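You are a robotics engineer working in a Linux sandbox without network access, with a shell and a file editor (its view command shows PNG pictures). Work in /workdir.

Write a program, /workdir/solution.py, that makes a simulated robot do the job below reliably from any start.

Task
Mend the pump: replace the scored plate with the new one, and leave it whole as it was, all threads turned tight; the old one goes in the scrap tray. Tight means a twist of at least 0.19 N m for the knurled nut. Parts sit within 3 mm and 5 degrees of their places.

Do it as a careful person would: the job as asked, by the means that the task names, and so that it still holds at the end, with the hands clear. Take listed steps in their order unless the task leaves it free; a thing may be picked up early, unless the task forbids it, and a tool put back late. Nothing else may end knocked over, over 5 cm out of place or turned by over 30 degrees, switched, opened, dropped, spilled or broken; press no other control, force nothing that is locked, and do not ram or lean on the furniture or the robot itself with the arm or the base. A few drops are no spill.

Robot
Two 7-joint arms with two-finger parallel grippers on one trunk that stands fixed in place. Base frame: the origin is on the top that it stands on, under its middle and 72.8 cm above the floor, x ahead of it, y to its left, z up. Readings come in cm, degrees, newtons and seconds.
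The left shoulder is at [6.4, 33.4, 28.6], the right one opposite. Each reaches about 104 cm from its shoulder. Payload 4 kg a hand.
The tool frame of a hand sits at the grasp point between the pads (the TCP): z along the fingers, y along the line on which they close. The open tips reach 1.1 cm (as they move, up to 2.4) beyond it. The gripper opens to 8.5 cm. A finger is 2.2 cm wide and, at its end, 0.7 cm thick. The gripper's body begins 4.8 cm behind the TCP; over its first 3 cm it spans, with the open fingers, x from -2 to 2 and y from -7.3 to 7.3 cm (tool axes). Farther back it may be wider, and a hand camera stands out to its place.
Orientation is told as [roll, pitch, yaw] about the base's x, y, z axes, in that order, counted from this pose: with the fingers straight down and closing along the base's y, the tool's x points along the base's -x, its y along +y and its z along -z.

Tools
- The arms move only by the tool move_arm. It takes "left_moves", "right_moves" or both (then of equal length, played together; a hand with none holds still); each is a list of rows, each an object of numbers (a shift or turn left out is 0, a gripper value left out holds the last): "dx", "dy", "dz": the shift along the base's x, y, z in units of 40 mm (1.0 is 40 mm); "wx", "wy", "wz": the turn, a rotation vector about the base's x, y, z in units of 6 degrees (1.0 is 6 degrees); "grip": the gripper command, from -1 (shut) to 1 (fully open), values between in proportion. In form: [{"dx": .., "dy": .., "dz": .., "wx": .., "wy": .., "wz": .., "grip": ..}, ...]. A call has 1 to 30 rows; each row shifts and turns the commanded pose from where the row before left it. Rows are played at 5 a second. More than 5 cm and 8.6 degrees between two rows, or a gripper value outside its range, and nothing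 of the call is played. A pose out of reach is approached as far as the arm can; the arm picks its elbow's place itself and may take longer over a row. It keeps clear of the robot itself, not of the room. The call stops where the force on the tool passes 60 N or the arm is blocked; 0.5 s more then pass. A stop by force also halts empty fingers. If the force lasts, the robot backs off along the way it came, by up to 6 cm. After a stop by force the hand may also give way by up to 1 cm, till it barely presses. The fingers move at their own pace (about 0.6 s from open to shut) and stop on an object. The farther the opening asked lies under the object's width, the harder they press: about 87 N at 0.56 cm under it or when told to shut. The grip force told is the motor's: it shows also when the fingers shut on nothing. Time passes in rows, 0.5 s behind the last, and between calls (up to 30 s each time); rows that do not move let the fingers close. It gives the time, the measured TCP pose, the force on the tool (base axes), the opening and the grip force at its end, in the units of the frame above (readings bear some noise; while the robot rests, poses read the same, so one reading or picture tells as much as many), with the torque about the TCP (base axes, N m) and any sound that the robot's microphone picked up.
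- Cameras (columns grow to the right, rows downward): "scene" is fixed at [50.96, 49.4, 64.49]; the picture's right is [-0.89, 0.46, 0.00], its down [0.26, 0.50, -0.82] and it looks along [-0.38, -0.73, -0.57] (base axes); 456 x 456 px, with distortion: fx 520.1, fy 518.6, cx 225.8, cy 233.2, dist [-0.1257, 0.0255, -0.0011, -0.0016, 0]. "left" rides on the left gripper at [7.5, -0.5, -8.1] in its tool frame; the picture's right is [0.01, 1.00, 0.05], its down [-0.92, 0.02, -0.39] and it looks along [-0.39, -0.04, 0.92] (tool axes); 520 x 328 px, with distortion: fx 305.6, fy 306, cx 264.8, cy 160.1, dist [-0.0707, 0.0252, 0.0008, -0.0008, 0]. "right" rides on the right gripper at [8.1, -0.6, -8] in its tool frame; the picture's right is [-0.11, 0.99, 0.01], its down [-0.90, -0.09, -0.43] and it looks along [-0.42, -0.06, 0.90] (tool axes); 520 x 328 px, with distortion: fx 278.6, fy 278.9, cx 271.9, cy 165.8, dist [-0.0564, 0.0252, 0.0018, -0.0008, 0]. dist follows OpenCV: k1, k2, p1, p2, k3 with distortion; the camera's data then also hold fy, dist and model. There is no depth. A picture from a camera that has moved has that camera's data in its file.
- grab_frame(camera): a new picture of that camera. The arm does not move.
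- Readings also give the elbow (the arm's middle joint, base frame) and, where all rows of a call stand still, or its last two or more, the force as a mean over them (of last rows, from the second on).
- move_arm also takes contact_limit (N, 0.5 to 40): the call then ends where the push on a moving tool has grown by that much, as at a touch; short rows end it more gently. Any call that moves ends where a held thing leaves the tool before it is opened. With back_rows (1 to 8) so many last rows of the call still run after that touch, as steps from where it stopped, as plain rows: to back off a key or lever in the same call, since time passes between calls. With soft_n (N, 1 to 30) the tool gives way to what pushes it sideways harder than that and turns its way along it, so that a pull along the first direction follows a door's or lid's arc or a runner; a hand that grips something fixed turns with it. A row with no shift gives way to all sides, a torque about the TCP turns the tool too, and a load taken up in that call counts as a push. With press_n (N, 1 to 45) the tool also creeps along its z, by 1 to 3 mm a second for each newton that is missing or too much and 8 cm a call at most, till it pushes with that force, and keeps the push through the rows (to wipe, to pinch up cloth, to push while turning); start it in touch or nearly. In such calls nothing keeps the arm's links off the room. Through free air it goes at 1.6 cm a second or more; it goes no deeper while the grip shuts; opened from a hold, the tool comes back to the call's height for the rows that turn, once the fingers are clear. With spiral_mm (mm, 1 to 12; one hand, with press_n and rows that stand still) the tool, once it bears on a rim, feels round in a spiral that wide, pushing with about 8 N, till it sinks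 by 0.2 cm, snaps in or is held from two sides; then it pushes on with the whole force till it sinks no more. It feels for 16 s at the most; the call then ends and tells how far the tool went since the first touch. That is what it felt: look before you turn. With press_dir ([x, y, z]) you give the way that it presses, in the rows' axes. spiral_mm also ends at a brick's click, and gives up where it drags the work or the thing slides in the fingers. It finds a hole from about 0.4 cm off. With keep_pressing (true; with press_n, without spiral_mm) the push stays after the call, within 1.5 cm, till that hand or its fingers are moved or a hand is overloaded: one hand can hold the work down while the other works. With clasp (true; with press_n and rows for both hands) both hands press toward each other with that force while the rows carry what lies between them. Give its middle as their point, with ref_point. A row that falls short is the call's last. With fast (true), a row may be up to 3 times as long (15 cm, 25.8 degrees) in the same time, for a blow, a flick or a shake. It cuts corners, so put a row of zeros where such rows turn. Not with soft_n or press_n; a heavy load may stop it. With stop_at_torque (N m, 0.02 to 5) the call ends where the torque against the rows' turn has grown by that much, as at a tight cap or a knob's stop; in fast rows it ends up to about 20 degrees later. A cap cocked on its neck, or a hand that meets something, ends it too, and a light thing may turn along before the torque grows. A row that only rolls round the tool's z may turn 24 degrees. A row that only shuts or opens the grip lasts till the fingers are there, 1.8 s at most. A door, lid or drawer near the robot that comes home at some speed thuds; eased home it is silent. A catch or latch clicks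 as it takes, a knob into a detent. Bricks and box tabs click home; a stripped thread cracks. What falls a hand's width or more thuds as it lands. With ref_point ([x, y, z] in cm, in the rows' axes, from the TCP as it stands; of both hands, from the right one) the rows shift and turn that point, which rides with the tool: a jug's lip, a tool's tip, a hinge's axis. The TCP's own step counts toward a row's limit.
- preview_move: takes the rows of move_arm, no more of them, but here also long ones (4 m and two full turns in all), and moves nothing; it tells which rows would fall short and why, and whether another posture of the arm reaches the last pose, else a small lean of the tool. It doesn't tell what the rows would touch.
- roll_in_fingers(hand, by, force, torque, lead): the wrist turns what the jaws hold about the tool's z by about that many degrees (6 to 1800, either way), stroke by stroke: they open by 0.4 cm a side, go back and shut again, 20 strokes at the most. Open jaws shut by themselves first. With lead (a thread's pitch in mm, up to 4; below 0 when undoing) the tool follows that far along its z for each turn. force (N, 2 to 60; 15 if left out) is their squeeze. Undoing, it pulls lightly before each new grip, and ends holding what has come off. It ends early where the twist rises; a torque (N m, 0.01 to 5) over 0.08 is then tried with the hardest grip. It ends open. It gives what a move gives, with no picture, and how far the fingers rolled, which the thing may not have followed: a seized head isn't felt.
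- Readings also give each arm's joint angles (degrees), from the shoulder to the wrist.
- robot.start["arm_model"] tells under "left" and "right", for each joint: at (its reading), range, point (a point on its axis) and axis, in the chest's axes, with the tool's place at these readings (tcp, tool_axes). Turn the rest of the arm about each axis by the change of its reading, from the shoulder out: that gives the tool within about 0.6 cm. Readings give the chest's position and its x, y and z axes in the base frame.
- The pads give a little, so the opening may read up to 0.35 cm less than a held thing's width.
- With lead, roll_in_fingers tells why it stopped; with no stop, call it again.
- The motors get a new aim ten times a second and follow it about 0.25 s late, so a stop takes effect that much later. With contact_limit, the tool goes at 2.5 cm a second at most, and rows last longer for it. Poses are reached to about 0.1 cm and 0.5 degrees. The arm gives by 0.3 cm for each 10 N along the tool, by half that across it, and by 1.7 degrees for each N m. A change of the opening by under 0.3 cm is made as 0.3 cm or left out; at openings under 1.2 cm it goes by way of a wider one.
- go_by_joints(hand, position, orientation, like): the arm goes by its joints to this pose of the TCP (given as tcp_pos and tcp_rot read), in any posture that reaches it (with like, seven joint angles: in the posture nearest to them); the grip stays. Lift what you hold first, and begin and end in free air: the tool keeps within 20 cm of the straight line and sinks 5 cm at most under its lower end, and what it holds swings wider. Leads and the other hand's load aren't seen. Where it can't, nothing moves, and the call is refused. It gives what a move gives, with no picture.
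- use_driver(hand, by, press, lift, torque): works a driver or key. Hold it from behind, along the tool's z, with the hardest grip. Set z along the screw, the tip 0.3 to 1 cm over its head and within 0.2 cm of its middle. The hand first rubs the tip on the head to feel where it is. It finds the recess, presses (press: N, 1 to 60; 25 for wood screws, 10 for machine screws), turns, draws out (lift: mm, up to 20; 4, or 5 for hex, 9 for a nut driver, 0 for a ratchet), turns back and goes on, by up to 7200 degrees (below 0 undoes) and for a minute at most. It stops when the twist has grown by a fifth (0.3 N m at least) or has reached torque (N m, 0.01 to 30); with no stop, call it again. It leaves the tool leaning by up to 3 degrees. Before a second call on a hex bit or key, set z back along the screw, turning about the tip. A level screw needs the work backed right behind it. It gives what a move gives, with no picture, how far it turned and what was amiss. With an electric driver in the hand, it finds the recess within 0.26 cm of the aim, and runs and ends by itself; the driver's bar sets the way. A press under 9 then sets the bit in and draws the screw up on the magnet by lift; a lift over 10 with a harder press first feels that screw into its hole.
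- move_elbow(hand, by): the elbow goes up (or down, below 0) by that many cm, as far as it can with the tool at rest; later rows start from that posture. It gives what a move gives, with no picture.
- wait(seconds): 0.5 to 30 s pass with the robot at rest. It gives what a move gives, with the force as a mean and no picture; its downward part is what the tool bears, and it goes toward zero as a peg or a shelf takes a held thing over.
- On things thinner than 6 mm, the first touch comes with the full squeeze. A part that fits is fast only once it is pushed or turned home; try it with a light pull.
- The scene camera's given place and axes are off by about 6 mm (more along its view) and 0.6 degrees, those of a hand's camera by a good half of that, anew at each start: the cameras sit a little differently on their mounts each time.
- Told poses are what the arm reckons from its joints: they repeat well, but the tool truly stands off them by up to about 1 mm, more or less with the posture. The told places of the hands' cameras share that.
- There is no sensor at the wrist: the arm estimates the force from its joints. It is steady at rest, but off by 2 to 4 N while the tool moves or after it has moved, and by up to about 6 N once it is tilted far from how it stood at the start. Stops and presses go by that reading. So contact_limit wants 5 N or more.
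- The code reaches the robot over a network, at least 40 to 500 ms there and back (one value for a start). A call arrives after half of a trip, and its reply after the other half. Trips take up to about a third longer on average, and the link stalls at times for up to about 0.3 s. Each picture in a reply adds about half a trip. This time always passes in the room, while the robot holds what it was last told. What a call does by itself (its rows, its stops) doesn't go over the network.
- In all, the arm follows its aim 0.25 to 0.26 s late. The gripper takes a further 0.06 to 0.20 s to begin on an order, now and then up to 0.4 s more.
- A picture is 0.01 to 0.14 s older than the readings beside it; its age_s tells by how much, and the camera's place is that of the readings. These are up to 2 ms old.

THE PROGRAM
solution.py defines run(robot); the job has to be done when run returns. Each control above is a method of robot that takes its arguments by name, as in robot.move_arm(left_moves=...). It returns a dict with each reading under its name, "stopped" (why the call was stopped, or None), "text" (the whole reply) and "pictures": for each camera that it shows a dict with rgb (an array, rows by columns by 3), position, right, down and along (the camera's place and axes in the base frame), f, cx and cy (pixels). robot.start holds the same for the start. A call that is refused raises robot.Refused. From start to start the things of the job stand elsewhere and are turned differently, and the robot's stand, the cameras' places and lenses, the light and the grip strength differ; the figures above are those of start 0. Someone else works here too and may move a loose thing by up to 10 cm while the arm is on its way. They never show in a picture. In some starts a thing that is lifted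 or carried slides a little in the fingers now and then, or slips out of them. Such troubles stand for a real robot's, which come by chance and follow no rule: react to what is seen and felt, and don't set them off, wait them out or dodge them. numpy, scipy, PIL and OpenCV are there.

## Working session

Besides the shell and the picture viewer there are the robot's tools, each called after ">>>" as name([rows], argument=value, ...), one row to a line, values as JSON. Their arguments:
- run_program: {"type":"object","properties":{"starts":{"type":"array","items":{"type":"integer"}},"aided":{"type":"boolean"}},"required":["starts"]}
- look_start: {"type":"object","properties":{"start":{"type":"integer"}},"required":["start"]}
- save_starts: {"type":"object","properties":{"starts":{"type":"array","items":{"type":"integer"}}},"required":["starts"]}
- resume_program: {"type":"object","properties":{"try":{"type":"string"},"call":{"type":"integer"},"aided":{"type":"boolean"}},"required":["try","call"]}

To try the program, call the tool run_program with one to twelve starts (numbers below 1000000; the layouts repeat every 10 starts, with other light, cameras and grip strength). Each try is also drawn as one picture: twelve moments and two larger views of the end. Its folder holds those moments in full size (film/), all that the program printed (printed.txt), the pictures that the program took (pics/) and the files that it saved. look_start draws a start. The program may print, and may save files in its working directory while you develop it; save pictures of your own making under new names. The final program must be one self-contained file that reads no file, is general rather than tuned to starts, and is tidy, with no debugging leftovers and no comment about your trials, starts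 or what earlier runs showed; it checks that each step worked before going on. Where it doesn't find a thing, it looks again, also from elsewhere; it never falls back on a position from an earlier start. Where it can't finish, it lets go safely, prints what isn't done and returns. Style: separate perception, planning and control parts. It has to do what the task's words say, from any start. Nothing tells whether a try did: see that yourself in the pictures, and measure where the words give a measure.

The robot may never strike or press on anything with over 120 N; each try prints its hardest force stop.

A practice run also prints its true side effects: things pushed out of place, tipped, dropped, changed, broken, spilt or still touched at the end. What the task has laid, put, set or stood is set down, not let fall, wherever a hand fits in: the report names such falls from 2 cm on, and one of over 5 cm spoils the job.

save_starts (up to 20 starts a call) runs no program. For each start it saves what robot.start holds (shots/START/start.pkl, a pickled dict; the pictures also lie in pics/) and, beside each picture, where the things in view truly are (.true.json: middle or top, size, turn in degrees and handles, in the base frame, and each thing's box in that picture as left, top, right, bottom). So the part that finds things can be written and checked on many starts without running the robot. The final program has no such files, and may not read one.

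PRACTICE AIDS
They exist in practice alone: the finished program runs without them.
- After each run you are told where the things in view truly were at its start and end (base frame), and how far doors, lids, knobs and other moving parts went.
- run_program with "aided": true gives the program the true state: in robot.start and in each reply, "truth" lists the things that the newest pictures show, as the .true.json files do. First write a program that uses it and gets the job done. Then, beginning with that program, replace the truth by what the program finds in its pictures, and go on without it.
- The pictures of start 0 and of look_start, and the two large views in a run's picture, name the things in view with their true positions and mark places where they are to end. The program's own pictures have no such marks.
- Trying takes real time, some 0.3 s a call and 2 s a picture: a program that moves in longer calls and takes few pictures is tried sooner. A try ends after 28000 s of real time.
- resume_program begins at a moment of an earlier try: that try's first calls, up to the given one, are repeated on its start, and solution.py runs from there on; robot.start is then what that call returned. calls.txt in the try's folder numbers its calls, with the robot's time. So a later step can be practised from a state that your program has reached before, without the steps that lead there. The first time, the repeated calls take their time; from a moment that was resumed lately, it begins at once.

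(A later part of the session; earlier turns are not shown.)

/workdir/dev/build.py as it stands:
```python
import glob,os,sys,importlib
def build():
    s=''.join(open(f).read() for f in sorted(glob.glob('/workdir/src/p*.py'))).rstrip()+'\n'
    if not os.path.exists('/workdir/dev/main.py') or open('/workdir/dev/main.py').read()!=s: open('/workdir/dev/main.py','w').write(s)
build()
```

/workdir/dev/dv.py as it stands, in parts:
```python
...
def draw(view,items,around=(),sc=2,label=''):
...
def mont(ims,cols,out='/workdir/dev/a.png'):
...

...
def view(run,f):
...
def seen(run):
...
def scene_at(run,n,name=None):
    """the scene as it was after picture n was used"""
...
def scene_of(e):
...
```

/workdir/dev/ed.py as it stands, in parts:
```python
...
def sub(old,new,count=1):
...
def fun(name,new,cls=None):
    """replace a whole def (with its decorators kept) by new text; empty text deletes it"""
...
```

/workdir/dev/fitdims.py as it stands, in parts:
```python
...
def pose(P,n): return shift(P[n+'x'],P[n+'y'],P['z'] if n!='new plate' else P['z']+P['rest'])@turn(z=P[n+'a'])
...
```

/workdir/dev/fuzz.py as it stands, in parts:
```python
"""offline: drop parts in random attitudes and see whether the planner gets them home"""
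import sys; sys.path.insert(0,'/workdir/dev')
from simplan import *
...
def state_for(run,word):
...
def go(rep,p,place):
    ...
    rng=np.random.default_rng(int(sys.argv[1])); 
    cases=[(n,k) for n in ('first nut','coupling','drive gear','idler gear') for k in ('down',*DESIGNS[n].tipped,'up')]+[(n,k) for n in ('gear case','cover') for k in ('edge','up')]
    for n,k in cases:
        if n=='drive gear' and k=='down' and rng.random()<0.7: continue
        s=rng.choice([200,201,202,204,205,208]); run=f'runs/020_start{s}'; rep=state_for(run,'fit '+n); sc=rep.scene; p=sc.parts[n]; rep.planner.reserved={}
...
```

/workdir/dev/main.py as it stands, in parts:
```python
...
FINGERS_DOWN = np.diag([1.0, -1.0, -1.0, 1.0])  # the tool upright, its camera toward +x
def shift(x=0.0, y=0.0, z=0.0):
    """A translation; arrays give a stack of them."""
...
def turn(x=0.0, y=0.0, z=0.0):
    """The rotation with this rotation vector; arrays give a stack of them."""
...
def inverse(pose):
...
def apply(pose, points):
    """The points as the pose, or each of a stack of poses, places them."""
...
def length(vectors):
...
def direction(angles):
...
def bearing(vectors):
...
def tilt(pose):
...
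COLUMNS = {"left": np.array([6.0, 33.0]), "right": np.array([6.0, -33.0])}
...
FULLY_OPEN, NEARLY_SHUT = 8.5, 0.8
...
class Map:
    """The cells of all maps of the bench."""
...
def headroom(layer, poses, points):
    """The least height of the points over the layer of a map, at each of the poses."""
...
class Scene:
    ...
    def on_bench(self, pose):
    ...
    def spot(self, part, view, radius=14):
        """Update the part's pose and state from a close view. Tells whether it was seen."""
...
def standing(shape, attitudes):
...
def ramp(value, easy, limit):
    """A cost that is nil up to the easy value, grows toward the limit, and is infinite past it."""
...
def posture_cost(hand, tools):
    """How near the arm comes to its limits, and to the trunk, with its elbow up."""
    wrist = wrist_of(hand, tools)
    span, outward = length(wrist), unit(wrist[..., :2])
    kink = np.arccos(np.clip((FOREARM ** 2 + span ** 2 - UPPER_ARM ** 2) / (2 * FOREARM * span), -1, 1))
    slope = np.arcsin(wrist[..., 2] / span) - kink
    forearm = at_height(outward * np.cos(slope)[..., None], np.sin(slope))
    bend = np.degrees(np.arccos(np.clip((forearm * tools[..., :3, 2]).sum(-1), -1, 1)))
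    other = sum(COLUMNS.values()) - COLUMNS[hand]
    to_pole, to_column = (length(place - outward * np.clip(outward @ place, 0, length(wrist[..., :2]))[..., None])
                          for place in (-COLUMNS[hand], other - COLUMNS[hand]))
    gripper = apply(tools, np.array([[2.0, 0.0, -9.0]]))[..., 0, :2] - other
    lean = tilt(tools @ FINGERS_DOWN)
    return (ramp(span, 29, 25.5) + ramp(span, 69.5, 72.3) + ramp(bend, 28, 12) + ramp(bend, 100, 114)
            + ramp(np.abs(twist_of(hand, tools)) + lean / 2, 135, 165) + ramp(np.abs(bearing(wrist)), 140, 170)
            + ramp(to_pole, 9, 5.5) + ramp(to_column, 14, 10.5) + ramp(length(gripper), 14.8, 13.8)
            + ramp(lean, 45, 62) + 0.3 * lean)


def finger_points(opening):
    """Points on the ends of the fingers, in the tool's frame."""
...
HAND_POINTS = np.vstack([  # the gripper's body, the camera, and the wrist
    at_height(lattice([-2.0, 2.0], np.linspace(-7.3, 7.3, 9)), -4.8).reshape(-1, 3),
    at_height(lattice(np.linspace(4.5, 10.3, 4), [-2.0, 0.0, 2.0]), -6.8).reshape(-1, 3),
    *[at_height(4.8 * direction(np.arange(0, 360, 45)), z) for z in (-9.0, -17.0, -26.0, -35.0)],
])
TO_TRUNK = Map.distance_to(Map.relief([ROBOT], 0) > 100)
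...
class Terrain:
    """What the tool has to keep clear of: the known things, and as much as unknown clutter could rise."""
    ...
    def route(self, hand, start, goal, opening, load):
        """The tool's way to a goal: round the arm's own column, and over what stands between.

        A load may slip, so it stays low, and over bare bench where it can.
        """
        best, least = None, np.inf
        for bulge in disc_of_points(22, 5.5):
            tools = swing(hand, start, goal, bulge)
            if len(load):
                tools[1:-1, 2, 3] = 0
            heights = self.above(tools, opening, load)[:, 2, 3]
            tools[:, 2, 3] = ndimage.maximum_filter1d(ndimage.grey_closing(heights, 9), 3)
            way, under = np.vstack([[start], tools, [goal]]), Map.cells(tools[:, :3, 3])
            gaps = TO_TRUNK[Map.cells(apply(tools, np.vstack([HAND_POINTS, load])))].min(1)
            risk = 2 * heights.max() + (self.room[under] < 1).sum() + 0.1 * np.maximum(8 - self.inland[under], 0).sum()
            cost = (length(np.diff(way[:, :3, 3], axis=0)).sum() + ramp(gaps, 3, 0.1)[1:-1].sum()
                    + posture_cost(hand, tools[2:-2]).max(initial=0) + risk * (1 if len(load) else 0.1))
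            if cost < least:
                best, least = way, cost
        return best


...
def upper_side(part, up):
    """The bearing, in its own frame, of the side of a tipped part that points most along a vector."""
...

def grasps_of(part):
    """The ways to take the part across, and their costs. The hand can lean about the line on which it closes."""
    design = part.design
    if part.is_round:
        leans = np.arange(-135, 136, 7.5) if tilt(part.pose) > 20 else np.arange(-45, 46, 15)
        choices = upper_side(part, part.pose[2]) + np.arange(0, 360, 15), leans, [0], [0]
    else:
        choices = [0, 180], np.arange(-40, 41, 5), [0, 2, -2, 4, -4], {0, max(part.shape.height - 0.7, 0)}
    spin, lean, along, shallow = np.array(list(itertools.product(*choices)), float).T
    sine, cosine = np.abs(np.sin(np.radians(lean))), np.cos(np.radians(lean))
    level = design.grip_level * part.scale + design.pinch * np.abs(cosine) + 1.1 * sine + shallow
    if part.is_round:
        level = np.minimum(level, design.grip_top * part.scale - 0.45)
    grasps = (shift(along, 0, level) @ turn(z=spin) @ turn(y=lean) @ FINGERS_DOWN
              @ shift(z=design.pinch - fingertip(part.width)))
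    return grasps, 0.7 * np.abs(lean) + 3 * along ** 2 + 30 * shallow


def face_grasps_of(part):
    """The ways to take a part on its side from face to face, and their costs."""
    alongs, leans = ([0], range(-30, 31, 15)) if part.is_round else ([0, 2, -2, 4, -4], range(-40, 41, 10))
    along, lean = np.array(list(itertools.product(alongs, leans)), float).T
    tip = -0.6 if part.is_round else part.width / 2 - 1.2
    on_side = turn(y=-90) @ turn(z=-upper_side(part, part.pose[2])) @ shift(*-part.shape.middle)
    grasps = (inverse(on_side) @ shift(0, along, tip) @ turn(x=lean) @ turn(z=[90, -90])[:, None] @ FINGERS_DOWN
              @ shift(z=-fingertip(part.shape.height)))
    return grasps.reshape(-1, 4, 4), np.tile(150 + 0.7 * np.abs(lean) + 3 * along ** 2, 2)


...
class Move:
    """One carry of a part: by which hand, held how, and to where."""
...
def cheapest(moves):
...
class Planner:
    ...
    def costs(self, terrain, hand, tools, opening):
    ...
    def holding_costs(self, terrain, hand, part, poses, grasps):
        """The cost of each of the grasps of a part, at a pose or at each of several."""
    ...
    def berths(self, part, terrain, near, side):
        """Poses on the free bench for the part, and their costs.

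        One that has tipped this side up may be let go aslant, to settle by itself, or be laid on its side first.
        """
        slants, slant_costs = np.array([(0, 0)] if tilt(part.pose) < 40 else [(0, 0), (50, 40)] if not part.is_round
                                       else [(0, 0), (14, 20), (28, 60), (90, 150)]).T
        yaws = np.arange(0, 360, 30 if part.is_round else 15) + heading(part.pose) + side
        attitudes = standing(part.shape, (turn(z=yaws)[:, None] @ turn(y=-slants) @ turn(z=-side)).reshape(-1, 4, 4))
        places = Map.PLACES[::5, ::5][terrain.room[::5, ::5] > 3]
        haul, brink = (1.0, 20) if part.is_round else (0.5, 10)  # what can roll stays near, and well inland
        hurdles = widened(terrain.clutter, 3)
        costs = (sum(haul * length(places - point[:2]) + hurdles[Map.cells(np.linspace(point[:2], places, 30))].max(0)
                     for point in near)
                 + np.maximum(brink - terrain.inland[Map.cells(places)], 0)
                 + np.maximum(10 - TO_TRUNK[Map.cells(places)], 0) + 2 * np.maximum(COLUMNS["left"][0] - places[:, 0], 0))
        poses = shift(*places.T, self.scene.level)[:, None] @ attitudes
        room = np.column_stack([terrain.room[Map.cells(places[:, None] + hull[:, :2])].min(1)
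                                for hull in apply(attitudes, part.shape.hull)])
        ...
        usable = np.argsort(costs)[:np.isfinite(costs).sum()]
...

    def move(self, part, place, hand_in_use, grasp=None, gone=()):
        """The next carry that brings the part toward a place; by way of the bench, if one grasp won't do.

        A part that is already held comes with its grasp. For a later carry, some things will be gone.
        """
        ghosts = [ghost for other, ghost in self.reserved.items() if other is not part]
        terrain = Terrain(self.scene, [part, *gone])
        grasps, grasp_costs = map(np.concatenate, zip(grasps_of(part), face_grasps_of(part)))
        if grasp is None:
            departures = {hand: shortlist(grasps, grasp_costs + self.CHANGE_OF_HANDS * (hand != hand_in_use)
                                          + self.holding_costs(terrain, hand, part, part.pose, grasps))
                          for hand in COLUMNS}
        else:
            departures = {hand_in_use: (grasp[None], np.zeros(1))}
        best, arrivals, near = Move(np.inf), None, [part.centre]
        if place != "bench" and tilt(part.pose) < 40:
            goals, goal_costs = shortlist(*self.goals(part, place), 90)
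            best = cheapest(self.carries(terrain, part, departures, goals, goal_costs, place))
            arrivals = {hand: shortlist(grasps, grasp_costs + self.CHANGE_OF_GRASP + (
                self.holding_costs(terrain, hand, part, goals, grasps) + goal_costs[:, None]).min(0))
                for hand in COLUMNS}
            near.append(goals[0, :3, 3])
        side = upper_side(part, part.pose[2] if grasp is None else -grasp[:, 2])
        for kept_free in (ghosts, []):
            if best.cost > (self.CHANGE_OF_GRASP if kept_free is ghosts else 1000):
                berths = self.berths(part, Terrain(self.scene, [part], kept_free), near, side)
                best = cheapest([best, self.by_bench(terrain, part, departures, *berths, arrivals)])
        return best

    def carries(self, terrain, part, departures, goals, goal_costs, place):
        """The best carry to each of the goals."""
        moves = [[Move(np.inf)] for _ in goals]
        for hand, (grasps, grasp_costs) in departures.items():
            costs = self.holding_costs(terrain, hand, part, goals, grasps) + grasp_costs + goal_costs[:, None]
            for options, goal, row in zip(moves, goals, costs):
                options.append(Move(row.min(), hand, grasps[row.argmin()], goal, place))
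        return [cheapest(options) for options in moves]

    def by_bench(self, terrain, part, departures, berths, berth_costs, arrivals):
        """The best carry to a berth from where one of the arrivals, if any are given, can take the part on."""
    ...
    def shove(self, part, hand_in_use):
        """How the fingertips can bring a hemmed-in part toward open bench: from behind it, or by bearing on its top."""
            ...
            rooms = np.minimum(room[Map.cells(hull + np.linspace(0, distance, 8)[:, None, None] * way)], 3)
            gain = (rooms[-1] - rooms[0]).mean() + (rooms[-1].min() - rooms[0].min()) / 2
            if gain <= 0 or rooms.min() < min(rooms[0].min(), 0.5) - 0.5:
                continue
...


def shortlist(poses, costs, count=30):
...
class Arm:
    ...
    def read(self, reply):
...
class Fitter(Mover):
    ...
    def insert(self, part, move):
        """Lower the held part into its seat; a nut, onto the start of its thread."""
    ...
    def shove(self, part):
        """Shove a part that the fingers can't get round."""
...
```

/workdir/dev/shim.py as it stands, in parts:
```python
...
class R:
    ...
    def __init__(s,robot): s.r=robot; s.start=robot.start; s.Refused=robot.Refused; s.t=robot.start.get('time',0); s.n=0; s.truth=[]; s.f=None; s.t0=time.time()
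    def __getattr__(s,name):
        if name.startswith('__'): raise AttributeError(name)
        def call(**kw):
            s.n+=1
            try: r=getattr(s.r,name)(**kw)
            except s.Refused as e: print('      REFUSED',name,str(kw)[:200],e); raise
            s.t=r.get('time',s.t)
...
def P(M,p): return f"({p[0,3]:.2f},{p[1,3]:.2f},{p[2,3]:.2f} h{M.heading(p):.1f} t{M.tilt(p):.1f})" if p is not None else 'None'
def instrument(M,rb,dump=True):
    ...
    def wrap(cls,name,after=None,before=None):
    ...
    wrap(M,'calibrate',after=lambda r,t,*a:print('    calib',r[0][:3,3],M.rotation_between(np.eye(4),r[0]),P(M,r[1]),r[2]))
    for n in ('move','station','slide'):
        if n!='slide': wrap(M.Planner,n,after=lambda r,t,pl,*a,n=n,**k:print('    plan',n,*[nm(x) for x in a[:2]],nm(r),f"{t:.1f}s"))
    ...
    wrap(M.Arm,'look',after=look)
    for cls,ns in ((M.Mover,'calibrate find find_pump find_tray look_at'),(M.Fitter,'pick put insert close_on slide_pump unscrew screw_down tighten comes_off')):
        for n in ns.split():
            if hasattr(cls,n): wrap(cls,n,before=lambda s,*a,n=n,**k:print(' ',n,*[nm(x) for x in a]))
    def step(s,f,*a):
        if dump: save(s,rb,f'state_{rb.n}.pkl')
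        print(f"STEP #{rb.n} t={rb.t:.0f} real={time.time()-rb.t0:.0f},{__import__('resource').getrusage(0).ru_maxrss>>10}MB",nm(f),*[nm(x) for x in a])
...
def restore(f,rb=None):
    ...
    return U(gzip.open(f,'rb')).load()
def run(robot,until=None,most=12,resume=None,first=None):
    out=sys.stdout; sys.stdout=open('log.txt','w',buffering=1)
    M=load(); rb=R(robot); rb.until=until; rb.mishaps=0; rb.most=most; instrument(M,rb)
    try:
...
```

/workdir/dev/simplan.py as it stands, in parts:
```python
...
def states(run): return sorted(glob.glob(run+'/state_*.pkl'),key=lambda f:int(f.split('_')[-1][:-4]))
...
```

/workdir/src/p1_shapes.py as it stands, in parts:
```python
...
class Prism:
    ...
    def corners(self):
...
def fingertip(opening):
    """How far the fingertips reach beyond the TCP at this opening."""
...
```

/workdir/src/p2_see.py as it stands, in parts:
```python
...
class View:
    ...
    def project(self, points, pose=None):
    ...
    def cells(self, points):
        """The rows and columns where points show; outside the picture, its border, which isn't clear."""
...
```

```bash
cd /workdir && cat > /tmp/e1.py <<'E'
import sys; sys.path.insert(0,'/workdir/dev')
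from ed import *
fun('grasps_of','''
def grasps_of(part, side=0.0, leans=None):
    """The ways to take the part across, and their costs. The hand can lean about the line on which it closes.

    Where room is short, the fingers may hold a thick plate by its upper part, and a round part by their corners.
    """
    design = part.design
    if part.is_round:
        leans = leans or (np.arange(-180, 180, 7.5) if tilt(part.pose) > 20 else np.arange(-45, 46, 15))
        choices = side + np.arange(0, 360, 15), leans, [0], [0], [0, 0.5, -0.5] if tilt(part.pose) > 20 else [0]
    else:
        choices = [0, 180], np.arange(-40, 41, 5), [0, 2, -2, 4, -4], {0, max(part.shape.height - 0.7, 0)}, [0]
    spin, lean, along, shallow, aside = np.array(list(itertools.product(*choices)), float).T
    pinch, (cosine, sine) = np.where(aside, 0.3, design.pinch), direction(lean).T
    low, high = design.grip_level * part.scale, design.grip_top * part.scale
    depth = pinch * np.abs(cosine) + 1.1 * np.abs(sine)
    level = low + depth + shallow
    if part.is_round:
        level = np.where(cosine > -0.3, np.minimum(level, high - 0.45), np.maximum(high - depth - 0.1, low + 0.3))
    grasps = (shift(along, 0, level) @ turn(z=spin) @ turn(y=lean) @ FINGERS_DOWN
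              @ shift(aside, 0, pinch - fingertip(part.width)))
    x, y, z = apply(inverse(grasps), part.shape.corners).T
    clash = ((np.abs(x) < 1.05) & (np.abs(y) > part.width / 2 + 0.15) & (z < fingertip(part.width) - 0.05)).any(0)
    return grasps[~clash], (0.7 * np.abs(lean) + 3 * along ** 2 + 30 * shallow + 40 * np.abs(aside))[~clash]
''')
sub('''def face_grasps_of(part):
    """The ways to take a part on its side from face to face, and their costs."""''','''def face_grasps_of(part, side):
    """The ways to take a part that has this side up from face to face, and their costs."""''')
sub("turn(z=-upper_side(part, part.pose[2])) @ shift","turn(z=-side) @ shift")
sub('''        grasps, grasp_costs = map(np.concatenate, zip(grasps_of(part), face_grasps_of(part)))
''','''        side = upper_side(part, part.pose[2])
        grasps, grasp_costs = map(np.concatenate, zip(grasps_of(part, side), face_grasps_of(part, side)))
''')
sub('''        side = upper_side(part, part.pose[2] if grasp is None else -grasp[:, 2])
''','''        elif part.is_round and tilt(part.pose) >= 40:
            easiest = min(departures.values(), key=lambda departure: departure[1][0])[0][0]
            side = upper_side(part, -easiest[:, 2])
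            onward, onward_costs = grasps_of(part, side, [0, 45, -45, 67.5, -67.5, 135, -135])
            in_plane = np.abs(onward[:, :2, 1] @ direction(side)) < 0.1
            arrivals = dict.fromkeys(COLUMNS, shortlist(onward[in_plane], onward_costs[in_plane], 50))
''')
sub('''[(0, 0), (14, 20), (28, 60), (90, 150)]''','''[(0, 0), (14, 20), (28, 60), (90, 110), (180, 200)]''')
sub("ramp(bend, 28, 12)","ramp(bend, 24, 11)")
E
python /tmp/e1.py && python dev/build.py && sed -i "s/for k in ('down',\*DESIGNS\[n\].tipped,'up')\]/for k in ('down','down',*DESIGNS[n].tipped,DESIGNS[n].tipped[-1])]/; s/if n=='drive gear' and k=='down' and rng.random()<0.7/if 'gear' in n and k=='down'/" dev/fuzz.py && (python dev/fuzz.py 3 > /tmp/f1.txt 2>&1 & sleep 3; python dev/fuzz.py 4 > /tmp/f2.txt 2>&1; wait); cat /tmp/f1.txt /tmp/f2.txt
```

```text
205 first nut down [ 22. -10.] z0.0 room1.3   r383(30,60;t90,6s) r98(40,53;t0,1s) r0(0,0;t0,0s)
200 first nut down [12. -8.] z0.0 room3.7   l333(30,60;t90,9s) l87(30,60;t0,1s) l0(0,0;t0,0s)
200 first nut 90 [ 10. -14.] z0.0 room2.8   l186(8,54;t28,6s) l0(0,0;t0,0s)
208 first nut 50 [ 16. -11.] z0.0 room1.3   l53(13,38;t0,0s) l0(0,0;t0,0s)
201 first nut 50 [20. -9.] z0.0 room4.3   l39(20,30;t0,0s) l0(0,0;t0,0s)
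205 coupling down [ 18. -18.] z0.0 room2.2   l306(52,37;t90,6s) l82(52,37;t0,1s) l0(0,0;t0,0s)
208 coupling down [ 30. -14.] z0.0 room3.5   l294(52,38;t90,9s) l73(52,37;t0,1s) l0(0,0;t0,0s)
208 coupling 90 [ 21. -22.] z7.5 room0.0   l322F(0,0;t90,8s) l86(45,45;t0,1s) l4(0,0;t0,0s)
204 coupling 90 [19. -1.] z-0.0 room1.6   r139(37,39;t14,2s) r25(15,15;t0,0s)
208 drive gear 90 [  9. -22.] z0.0 room1.6   l306(17,8;t90,4s) l99(45,45;t0,0s) l0(0,0;t0,0s)
200 drive gear 105 [ 13. -25.] z0.1 room0.8 FAIL  NOSHOVE
208 drive gear 105 [ 14. -26.] z0.0 room0.4   shove-15(6cm,0s) l230(21,62;t28,4s) l10(0,0;t0,0s)
208 idler gear 90 [ 12. -20.] z0.0 room2.2 FAIL  l169(47,53;t0,2s) NOWAY
200 idler gear 118 [ 13. -19.] z0.0 room0.4   shove-33(3cm,0s) l279(13,15;t90,4s) l60(52,38;t0,0s) l0(0,0;t0,0s)
200 idler gear 118 [ 11. -21.] z0.0 room2.0 FAIL  shove6(3cm,0s) l197(43,47;t28,2s) NOWAY
200 gear case edge [ 31. -12.] z0.0 room0.8   l207F(0,40;t50,0s) r66(20,20;t0,0s)
200 gear case up [28. -8.] z0.0 room1.1   l0(0,0;t0,0s)
202 cover edge [ -6. -14.] z0.0 room1.1   r265F(10,41;t50,0s) l53(0,0;t0,0s)
201 cover up [ 33. -30.] z0.0 room1.2   l1(0,0;t0,0s)
205 first nut down [26. -6.] z0.0 room4.1 FAIL  l468(15,15;t180,6s) l467(15,15;t180,7s) l467(15,15;t180,7s) l467(15,15;t180,7s) l467(15,15;t180,7s) l467(15,15;t180,7s) l467(15,15;t180,7s) LOOP
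208 first nut down [ 12. -13.] z0.0 room1.8   r401(38,53;t90,11s) r103(38,53;t0,1s) r19(15,15;t0,0s)
204 first nut 90 [ 17. -11.] z7.3 room0.0   l74(52,38;t0,0s) l3(0,0;t0,0s)
204 first nut 50 [ 18. -12.] z7.3 room0.0   l41(36,15;t0,0s) l4(0,0;t0,0s)
200 first nut 50 [ 9. -7.] z0.0 room2.0   l103(26,60;t0,1s) l0(0,0;t0,0s)
202 coupling down [26. -9.] z0.0 room4.4   l299(52,38;t90,12s) l75(52,37;t0,1s) l5(0,0;t0,0s)
208 coupling down [ 14. -20.] z0.0 room0.4   l441(8,8;t180,11s) l312(52,38;t90,10s) l70(52,38;t0,1s) l0(0,0;t0,0s)
200 coupling 90 [ 34. -17.] z0.0 room2.0   r107(52,38;t0,1s) l25(0,0;t0,0s)
204 coupling 90 [ 11. -13.] z-0.0 room0.9   l343F(0,0;t90,3s) l62(52,38;t0,0s) l12(0,0;t0,0s)
202 drive gear 90 [ 21. -16.] z0.0 room0.4   l122(33,60;t0,1s) l0(0,0;t0,0s)
201 drive gear 105 [ 14. -14.] z0.0 room2.2   l198(23,54;t28,1s) l0(0,0;t0,0s)
200 drive gear 105 [ 19. -26.] z5.8 room0.0   l217(21,62;t28,3s) l0(0,0;t0,0s)
200 idler gear 90 [  0. -21.] z0.0 room4.0   l265(15,0;t90,4s) l72(52,38;t0,0s) l10(0,0;t0,0s)
208 idler gear 118 [ 19. -11.] z0.2 room0.4   l292(19,15;t90,4s) l98(47,45;t0,1s) l0(0,0;t0,0s)
202 idler gear 118 [ 29. -25.] z0.1 room0.9   r250(28,62;t28,4s) l25(0,0;t0,0s)
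205 gear case edge [20.  9.] z-0.0 room2.4   r211F(0,40;t50,0s) r14(10,10;t0,0s)
201 gear case up [29.  0.] z0.0 room0.4   l0(0,0;t0,0s)
204 cover edge [15. 24.] z-0.0 room1.7   r243F(0,40;t50,0s) r13(5,5;t0,0s)
201 cover up [ 32. -32.] z0.0 room0.4   r112(15,15;t0,0s)
```

```bash
cd /workdir && cat > /tmp/t1.py <<'E'
import sys; sys.path.insert(0,'/workdir/dev')
from fuzz import *
rep=state_for('runs/020_start205','fit first nut'); sc,pl=rep.scene,rep.planner; p=sc.parts['first nut']; print(sc.scale)
p.pose=shift(26,-6,sc.level)@standing(p.shape,turn(x=180)[None])[0]
T_=Terrain(sc,[p])
for lean in (120,127.5,135,-135,150):
    g,c=grasps_of(p,0,[lean]); print(lean,len(g))
    if len(g):
        tools=p.pose@g; print(' ',headroom(T_.known,tools,finger_points(p.width+.9))[:3],headroom(T_.near,tools,HAND_POINTS)[:3],pl.holding_costs(T_,'left',p,p.pose,g).min())
E
python /tmp/t1.py
```

```text
0.9877655076384003
120 72
  [-0.5   0.04 -0.83] [1.94 2.47 1.6 ] 40.15860789301812
127.5 72
  [-0.46  0.06 -0.74] [3.13 3.65 2.85] 22.81508643272492
135 72
  [-0.41  0.09 -0.62] [3.95 4.45 3.74] 13.500000000000002
-135 72
  [-0.41 -0.62  0.09] [-125.98 -126.19 -125.49] inf
150 72
  [-0.25  0.17 -0.33] [5.43 5.85 5.35] 8.99999999999999
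```

```bash
cd /workdir && cat > /tmp/e1.py <<'E'
import sys; sys.path.insert(0,'/workdir/dev')
from ed import *
sub("def grasps_of(part, side=0.0, leans=None):","def grasps_of(part, spins=range(0, 360, 15), leans=None):")
sub("choices = side + np.arange(0, 360, 15), leans,","choices = spins, leans,")
fun('move','''
    def move(self, part, place, hand_in_use, grasp=None, gone=()):
        """The next carry that brings the part toward a place; by way of the bench, if one grasp won't do.

        A part that is already held comes with its grasp. For a later carry, some things will be gone.
        """
        terrain = Terrain(self.scene, [part, *gone])

        def departures_with(spins):
            if grasp is not None:
                return {hand_in_use: (grasp[None], np.zeros(1))}
            ways, costs = map(np.concatenate, zip(grasps_of(part, spins), face_grasps_of(part, spins[0])))
            return {hand: shortlist(ways, costs + self.holding_costs(terrain, hand, part, part.pose, ways)
                                    + self.CHANGE_OF_HANDS * (hand != hand_in_use)) for hand in COLUMNS}

        side = upper_side(part, part.pose[2])
        departures = departures_with(side + np.arange(0, 360, 15))
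        best, arrivals, near = Move(np.inf), None, [part.centre]
        if place != "bench" and tilt(part.pose) < 40:
            goals, goal_costs = shortlist(*self.goals(part, place), 90)
            best = cheapest(self.carries(terrain, part, departures, goals, goal_costs, place))
            grasps, grasp_costs = grasps_of(part)
            arrivals = {hand: shortlist(grasps, grasp_costs + self.CHANGE_OF_GRASP + (
                self.holding_costs(terrain, hand, part, goals, grasps) + goal_costs[:, None]).min(0))
                for hand in COLUMNS}
            near.append(goals[0, :3, 3])
        elif part.is_round and tilt(part.pose) >= 40:  # it is turned over in the plane of its easiest grasp
            easiest = min(departures.values(), key=lambda departure: departure[1][0])[0][0]
            side = bearing(0.01 * easiest[:, 0] - easiest[:, 2])
            departures = departures_with([side, side + 180])
            onward = grasps_of(part, [side, side + 180], [0, 37.5, -52.5, -67.5, 127.5, -150])
            arrivals = dict.fromkeys(COLUMNS, shortlist(*onward, 36))
        ghosts = [ghost for other, ghost in self.reserved.items() if other is not part]
        for kept_free in (ghosts, []):
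            if best.cost > (self.CHANGE_OF_GRASP if kept_free is ghosts else 1000):
                berths = self.berths(part, Terrain(self.scene, [part], kept_free), near, side)
                best = cheapest([best, self.by_bench(terrain, part, departures, *berths, arrivals)])
        return best
''','Planner')
sub("(180, 200)]","(180, 300)]")
E
python /tmp/e1.py && python dev/build.py && (python dev/fuzz.py 3 > /tmp/f1.txt 2>&1 & sleep 3; python dev/fuzz.py 4 > /tmp/f2.txt 2>&1; wait); cat /tmp/f1.txt /tmp/f2.txt | grep -v "cover\|case"
```

```text
205 first nut down [ 22. -10.] z0.0 room1.3   l344(38,52;t90,5s) l88(37,52;t0,1s) l0(0,0;t0,0s)
200 first nut down [12. -8.] z0.0 room3.7   l335(30,60;t90,8s) l87(30,60;t0,1s) l0(0,0;t0,0s)
200 first nut 90 [ 10. -14.] z0.0 room2.8   l186(8,54;t28,5s) l0(0,0;t0,0s)
208 first nut 50 [ 16. -11.] z0.0 room1.3   l53(13,38;t0,0s) l0(0,0;t0,0s)
201 first nut 50 [20. -9.] z0.0 room4.3   l39(20,30;t0,0s) l0(0,0;t0,0s)
205 coupling down [ 18. -18.] z0.0 room2.2   l307(52,37;t90,4s) l104(30,60;t0,1s) l0(0,0;t0,0s)
208 coupling down [ 30. -14.] z0.0 room3.5   l296(52,38;t90,8s) l80(37,53;t0,1s) l0(0,0;t0,0s)
208 coupling 90 [ 21. -22.] z7.5 room0.0   l333F(1,1;t90,7s) l125(22,53;t14,2s) l0(0,0;t0,0s)
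204 coupling 90 [19. -1.] z-0.0 room1.6   r138(37,53;t0,1s) r26(15,15;t0,0s)
208 drive gear 90 [  9. -22.] z0.0 room1.6   l306(17,8;t90,4s) l68(52,38;t0,0s) l0(0,0;t0,0s)
200 drive gear 105 [ 13. -25.] z0.1 room0.8 FAIL  NOSHOVE
208 drive gear 105 [ 14. -26.] z0.0 room0.4   shove-15(6cm,0s) l224(21,62;t28,3s) l10(0,0;t0,0s)
208 idler gear 90 [ 12. -20.] z0.0 room2.2   l235(0,0;t90,4s) l65(52,37;t0,0s) l5(0,0;t0,0s)
200 idler gear 118 [ 13. -19.] z0.0 room0.4   shove-33(3cm,0s) l280(13,15;t90,3s) l60(52,38;t0,0s) l0(0,0;t0,0s)
200 idler gear 118 [ 11. -21.] z0.0 room2.0 FAIL  shove6(3cm,0s) l197(43,47;t28,2s) NOWAY
205 first nut down [26. -6.] z0.0 room4.1   l561(15,15;t180,6s) l325(52,38;t90,5s) l95(37,53;t0,1s) l0(0,0;t0,0s)
208 first nut down [ 12. -13.] z0.0 room1.8   r403(38,53;t90,8s) r83(38,53;t0,1s) r19(15,15;t0,0s)
204 first nut 90 [ 17. -11.] z7.3 room0.0   l74(52,38;t0,0s) l3(0,0;t0,0s)
204 first nut 50 [ 18. -12.] z7.3 room0.0   l41(36,15;t0,0s) l4(0,0;t0,0s)
200 first nut 50 [ 9. -7.] z0.0 room2.0   l103(26,60;t0,1s) l0(0,0;t0,0s)
202 coupling down [26. -9.] z0.0 room4.4   l299(52,38;t90,11s) l117(23,54;t14,3s) l0(0,0;t0,0s)
208 coupling down [ 14. -20.] z0.0 room0.4 FAIL  l381(60,30;t90,8s) NOWAY
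200 coupling 90 [ 34. -17.] z0.0 room2.0   r107(52,38;t0,1s) l25(0,0;t0,0s)
204 coupling 90 [ 11. -13.] z-0.0 room0.9   l345F(1,1;t90,3s) l62(52,38;t0,0s) l12(0,0;t0,0s)
202 drive gear 90 [ 21. -16.] z0.0 room0.4   l122(33,60;t0,1s) l0(0,0;t0,0s)
201 drive gear 105 [ 14. -14.] z0.0 room2.2   l198(23,54;t28,1s) l0(0,0;t0,0s)
200 drive gear 105 [ 19. -26.] z5.8 room0.0   l217(21,62;t28,3s) l0(0,0;t0,0s)
200 idler gear 90 [  0. -21.] z0.0 room4.0   l268(15,0;t90,3s) l72(52,38;t0,0s) l10(0,0;t0,0s)
208 idler gear 118 [ 19. -11.] z0.2 room0.4   l292(19,15;t90,4s) l121(30,60;t0,1s) l19(0,0;t0,0s)
202 idler gear 118 [ 29. -25.] z0.1 room0.9   r250(28,62;t28,4s) l25(0,0;t0,0s)
```

```bash
cd /workdir && cat > /tmp/e1.py <<'E'
import sys; sys.path.insert(0,'/workdir/dev')
from ed import *
sub('''            gaps = TO_TRUNK[Map.cells(apply(tools, np.vstack([HAND_POINTS, load])))].min(1)
''','''            hand_gaps, load_gaps = (ramp(TO_TRUNK[Map.cells(apply(tools[1:-1], points))].min(1, initial=9), 3, 0.1)
                                    for points in (HAND_POINTS, load))
            strain = np.minimum(hand_gaps, 100).sum() + np.minimum(posture_cost(hand, tools[2:-2]), 1000).max(initial=0)
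''')
sub('''            cost = (length(np.diff(way[:, :3, 3], axis=0)).sum() + ramp(gaps, 3, 0.1)[1:-1].sum()
                    + posture_cost(hand, tools[2:-2]).max(initial=0) + risk * (1 if len(load) else 0.1))
''','''            cost = length(np.diff(way[:, :3, 3], axis=0)).sum() + load_gaps.sum() + strain + risk * (1 if len(load) else 0.1)
''')
sub('''            gain = (rooms[-1] - rooms[0]).mean() + (rooms[-1].min() - rooms[0].min()) / 2
''','''            from_trunk = np.minimum(TO_TRUNK[Map.cells(part.centre + np.outer([0, distance], way))], 16)
            gain = (rooms[-1] - rooms[0]).mean() + (rooms[-1].min() - rooms[0].min()) / 2 + np.diff(from_trunk)[0] / 7
''')
E
python /tmp/e1.py && python dev/build.py && cat > /tmp/t1.py <<'E'
import sys; sys.path.insert(0,'/workdir/dev')
from fuzz import *
run='runs/020_start206'
rep=shim.restore(states(run)[-1]); sc,pl=rep.scene,rep.planner
s2=scene_at(run,531)
for n,p in sc.parts.items(): p.pose,p.state=s2.parts[n].pose,s2.parts[n].state
p=sc.parts['gear case']; print(p.state,shim.P(M,p.pose)); pl.refused=[]
t=time.time(); m=pl.move(p,'bench',rep.arm.hand); print(m.cost,time.time()-t)
t=time.time(); m=pl.shove(p,rep.arm.hand); print(m.cost,m.hand,time.time()-t,shim.P(M,m.goal),shim.P(M,p.pose@m.grasp@FINGERS_DOWN))
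v=view(run,531); im=draw(v,[(p.shape,p.pose),(p.shape,m.goal)],sc=1.6)
for q in v.project(apply(p.pose@m.grasp,finger_points(NEARLY_SHUT))): cv2.circle(im,tuple((q*1.6).astype(int)),2,(255,0,255),-1)
mont([im],1)
print(go(rep,p,'bench'))
E
python /tmp/t1.py
```

```text
lost NoneTraceback (most recent call last):
  File "/tmp/t1.py", line 8, in <module>
    t=time.time(); m=pl.move(p,'bench',rep.arm.hand); print(m.cost,time.time()-t)
                     ~~~~~~~^^^^^^^^^^^^^^^^^^^^^^^^
  File "/workdir/dev/main.py", line 1469, in move
    side = upper_side(part, part.pose[2])
                            ~~~~~~~~~^^^
TypeError: 'NoneType' object is not subscriptable
```

View /workdir/dev/a.png

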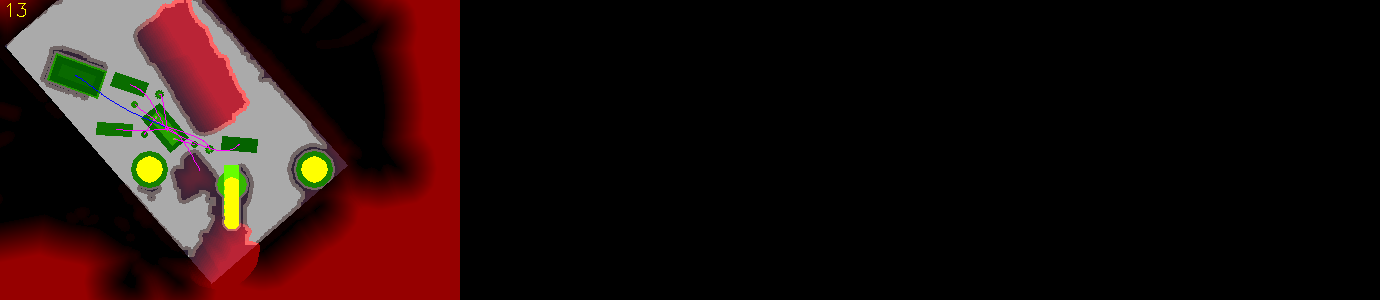

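```bash
cd /workdir && sed -i "s/^p=sc.parts\['gear case'\]; /p=sc.parts['gear case']; p.pose=[e for e in seen(run) if e[0].startswith('531') and e[1]=='gear case'][-1][2]; p.state='loose'; /" /tmp/t1.py && python /tmp/t1.py
```

```text
loose (21.91,-9.38,0.82 h-76.2 t18.8)
81.53548849784623 0.08633089065551758
2.2525815963745117 left 0.3387331962585449 (21.98,-5.88,0.82 h-76.2 t18.8) (21.49,-18.83,2.41 h-1.2 t0.0)
(True, ' l82(19,5;t0,0s)')
```

View /workdir/dev/a.png

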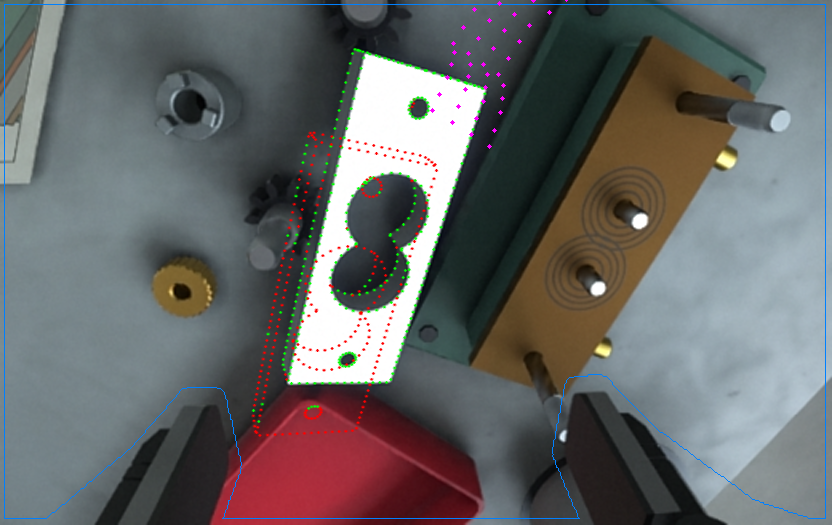

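```bash
cd /workdir && python - <<'E'
s=open('dev/shim.py').read()
s=s.replace("""            s.n+=1
            try: r=getattr""","""            s.n+=1
            if name=='move_arm' and s.fuse is not None: s.burn(kw)
            try: r=getattr""")
s=s.replace("""    def __getattr__(s,name):
        if name.startswith""","""    fuse=None; arm=None
    def burn(s,kw):
        '''practice only: open the fingers part way through a carry'''
        if not s.arm.loaded: s.fuse=None; return
        rows=kw[s.arm.hand+'_moves']
        for k,r in enumerate(rows):
            s.fuse-=4*np.linalg.norm([r.get(a,0) for a in ('dx','dy','dz')])
            if s.fuse<0 and 'contact_limit' not in kw:
                kw[s.arm.hand+'_moves']=rows[:min(k,26)]+[dict(r,grip=min(1,2*(s.arm.opening+1.2)/8.5-1)),{'dx':0},{'dx':0},{'dx':0}]; s.fuse=None; s.spent=True; print('INJECTED DROP'); return
    def __getattr__(s,name):
        if name.startswith""")
s=s.replace("'pick put insert close_on slide_pump unscrew screw_down tighten comes_off'","'pick put insert close_on slide_pump unscrew screw_down tighten comes_off shove set_down loosen recover'")
s=s.replace("('move','station','slide')","('move','station','shove')").replace("'calibrate find find_pump find_tray look_at'","'calibrate find find_pump find_tray look_at look_at_pump'")
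s=s.replace("""    def step(s,f,*a):
""","""    def lit(s,part):
        if rb.drops and not rb.spent and rb.rng.random()<rb.drops: rb.fuse=rb.rng.uniform(4,26); rb.arm=s.arm
    wrap(M.Fitter,'take_up',before=lit)
    def step(s,f,*a):
        rb.spent=False
""")
s=s.replace("def run(robot,until=None,most=12,resume=None,first=None):","def run(robot,until=None,most=12,resume=None,first=None,drops=0):")
s=s.replace("rb.most=most;","rb.most=most; rb.drops=drops; rb.rng=np.random.default_rng();")
open('dev/shim.py','w').write(s)
E
cat > solution.py <<'E'
import sys; sys.path.insert(0,'/workdir/dev'); import shim
def run(robot): shim.run(robot,most=45,drops=0.5)
E
python -m pyflakes dev/main.py 2>&1 | head; python dev/simplan.py 020 200 207 2>&1 | cut -c1-600; rm -rf /tmp/src_023; cp -r src /tmp/src_023; free -m; df -h /workdir | tail -1
```

```text
python3.13: No module named pyflakes
200 station 0 left d=[0. 0.] coup:l26 firs:l18 seco:l26 cove:l32(15,15) seal:l32(5,5) idle:l19 driv:l23 gear:l10 scor:r68(20,20) new:r57(20,20) gear:l25 driv:l0 idle:l0 seal:l12(5,5) cove:l20(15,15) seco:l0 firs:l0 coup:l0 6s
207 station 26 left d=[2.1 0. ] coup:l21 firs:l22 seco:l19 cove:l49(10,10) seal:l39(10,10) idle:l26 driv:l20 gear:l21 scor:l44(20,20) new:l14(12,0) gear:l4 driv:l0 idle:l0 seal:l15(10,10) cove:l19(10,10) seco:l0 firs:l0 coup:l0 6s
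               total        used        free      shared  buff/cache   available
Mem:            3984         386        3429          13         413        3598
Swap:              0           0           0
/dev/vda        252G  3.9G   78G   5% /
```

```bash
cd /workdir && cat > /tmp/t2.py <<'E'
import sys; sys.path.insert(0,'/workdir/dev')
from dv import *
import resource
for run,n,name in (('runs/020_start206',531,'gear case'),('runs/020_start201',1194,None)):
    es=[e for e in seen(run) if int(e[0].split('_')[0])==n and e[1]!='pump']; e=es[-1]; name=e[1]
    sc=scene_of(e); p=sc.parts[name]; v=view(run,n)
    for off in ((4,3),(-6,2)):
        p.pose=shift(*off)@sc.on_bench(e[2])@turn(z=40); p.state='lost'; t=time.time(); r=sc.spot(p,v)
        print(name,r,shim.P(M,p.pose),shim.P(M,e[2]),f'{time.time()-t:.1f}s',resource.getrusage(0).ru_maxrss>>10)
E
python /tmp/t2.py
```

```text
gear case True (21.91,-9.38,0.81 h-76.2 t18.7) (21.91,-9.38,0.82 h-76.2 t18.8) 1.9s 127
gear case True (21.91,-9.38,0.82 h-76.2 t18.8) (21.91,-9.38,0.82 h-76.2 t18.8) 2.9s 127
coupling True (38.66,-17.49,-0.78 h7.9 t0.0) (38.66,-17.49,-0.78 h7.9 t0.0) 1.4s 134
coupling True (38.66,-17.49,-0.78 h7.9 t0.0) (38.66,-17.49,-0.78 h7.9 t0.0) 1.7s 134
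```

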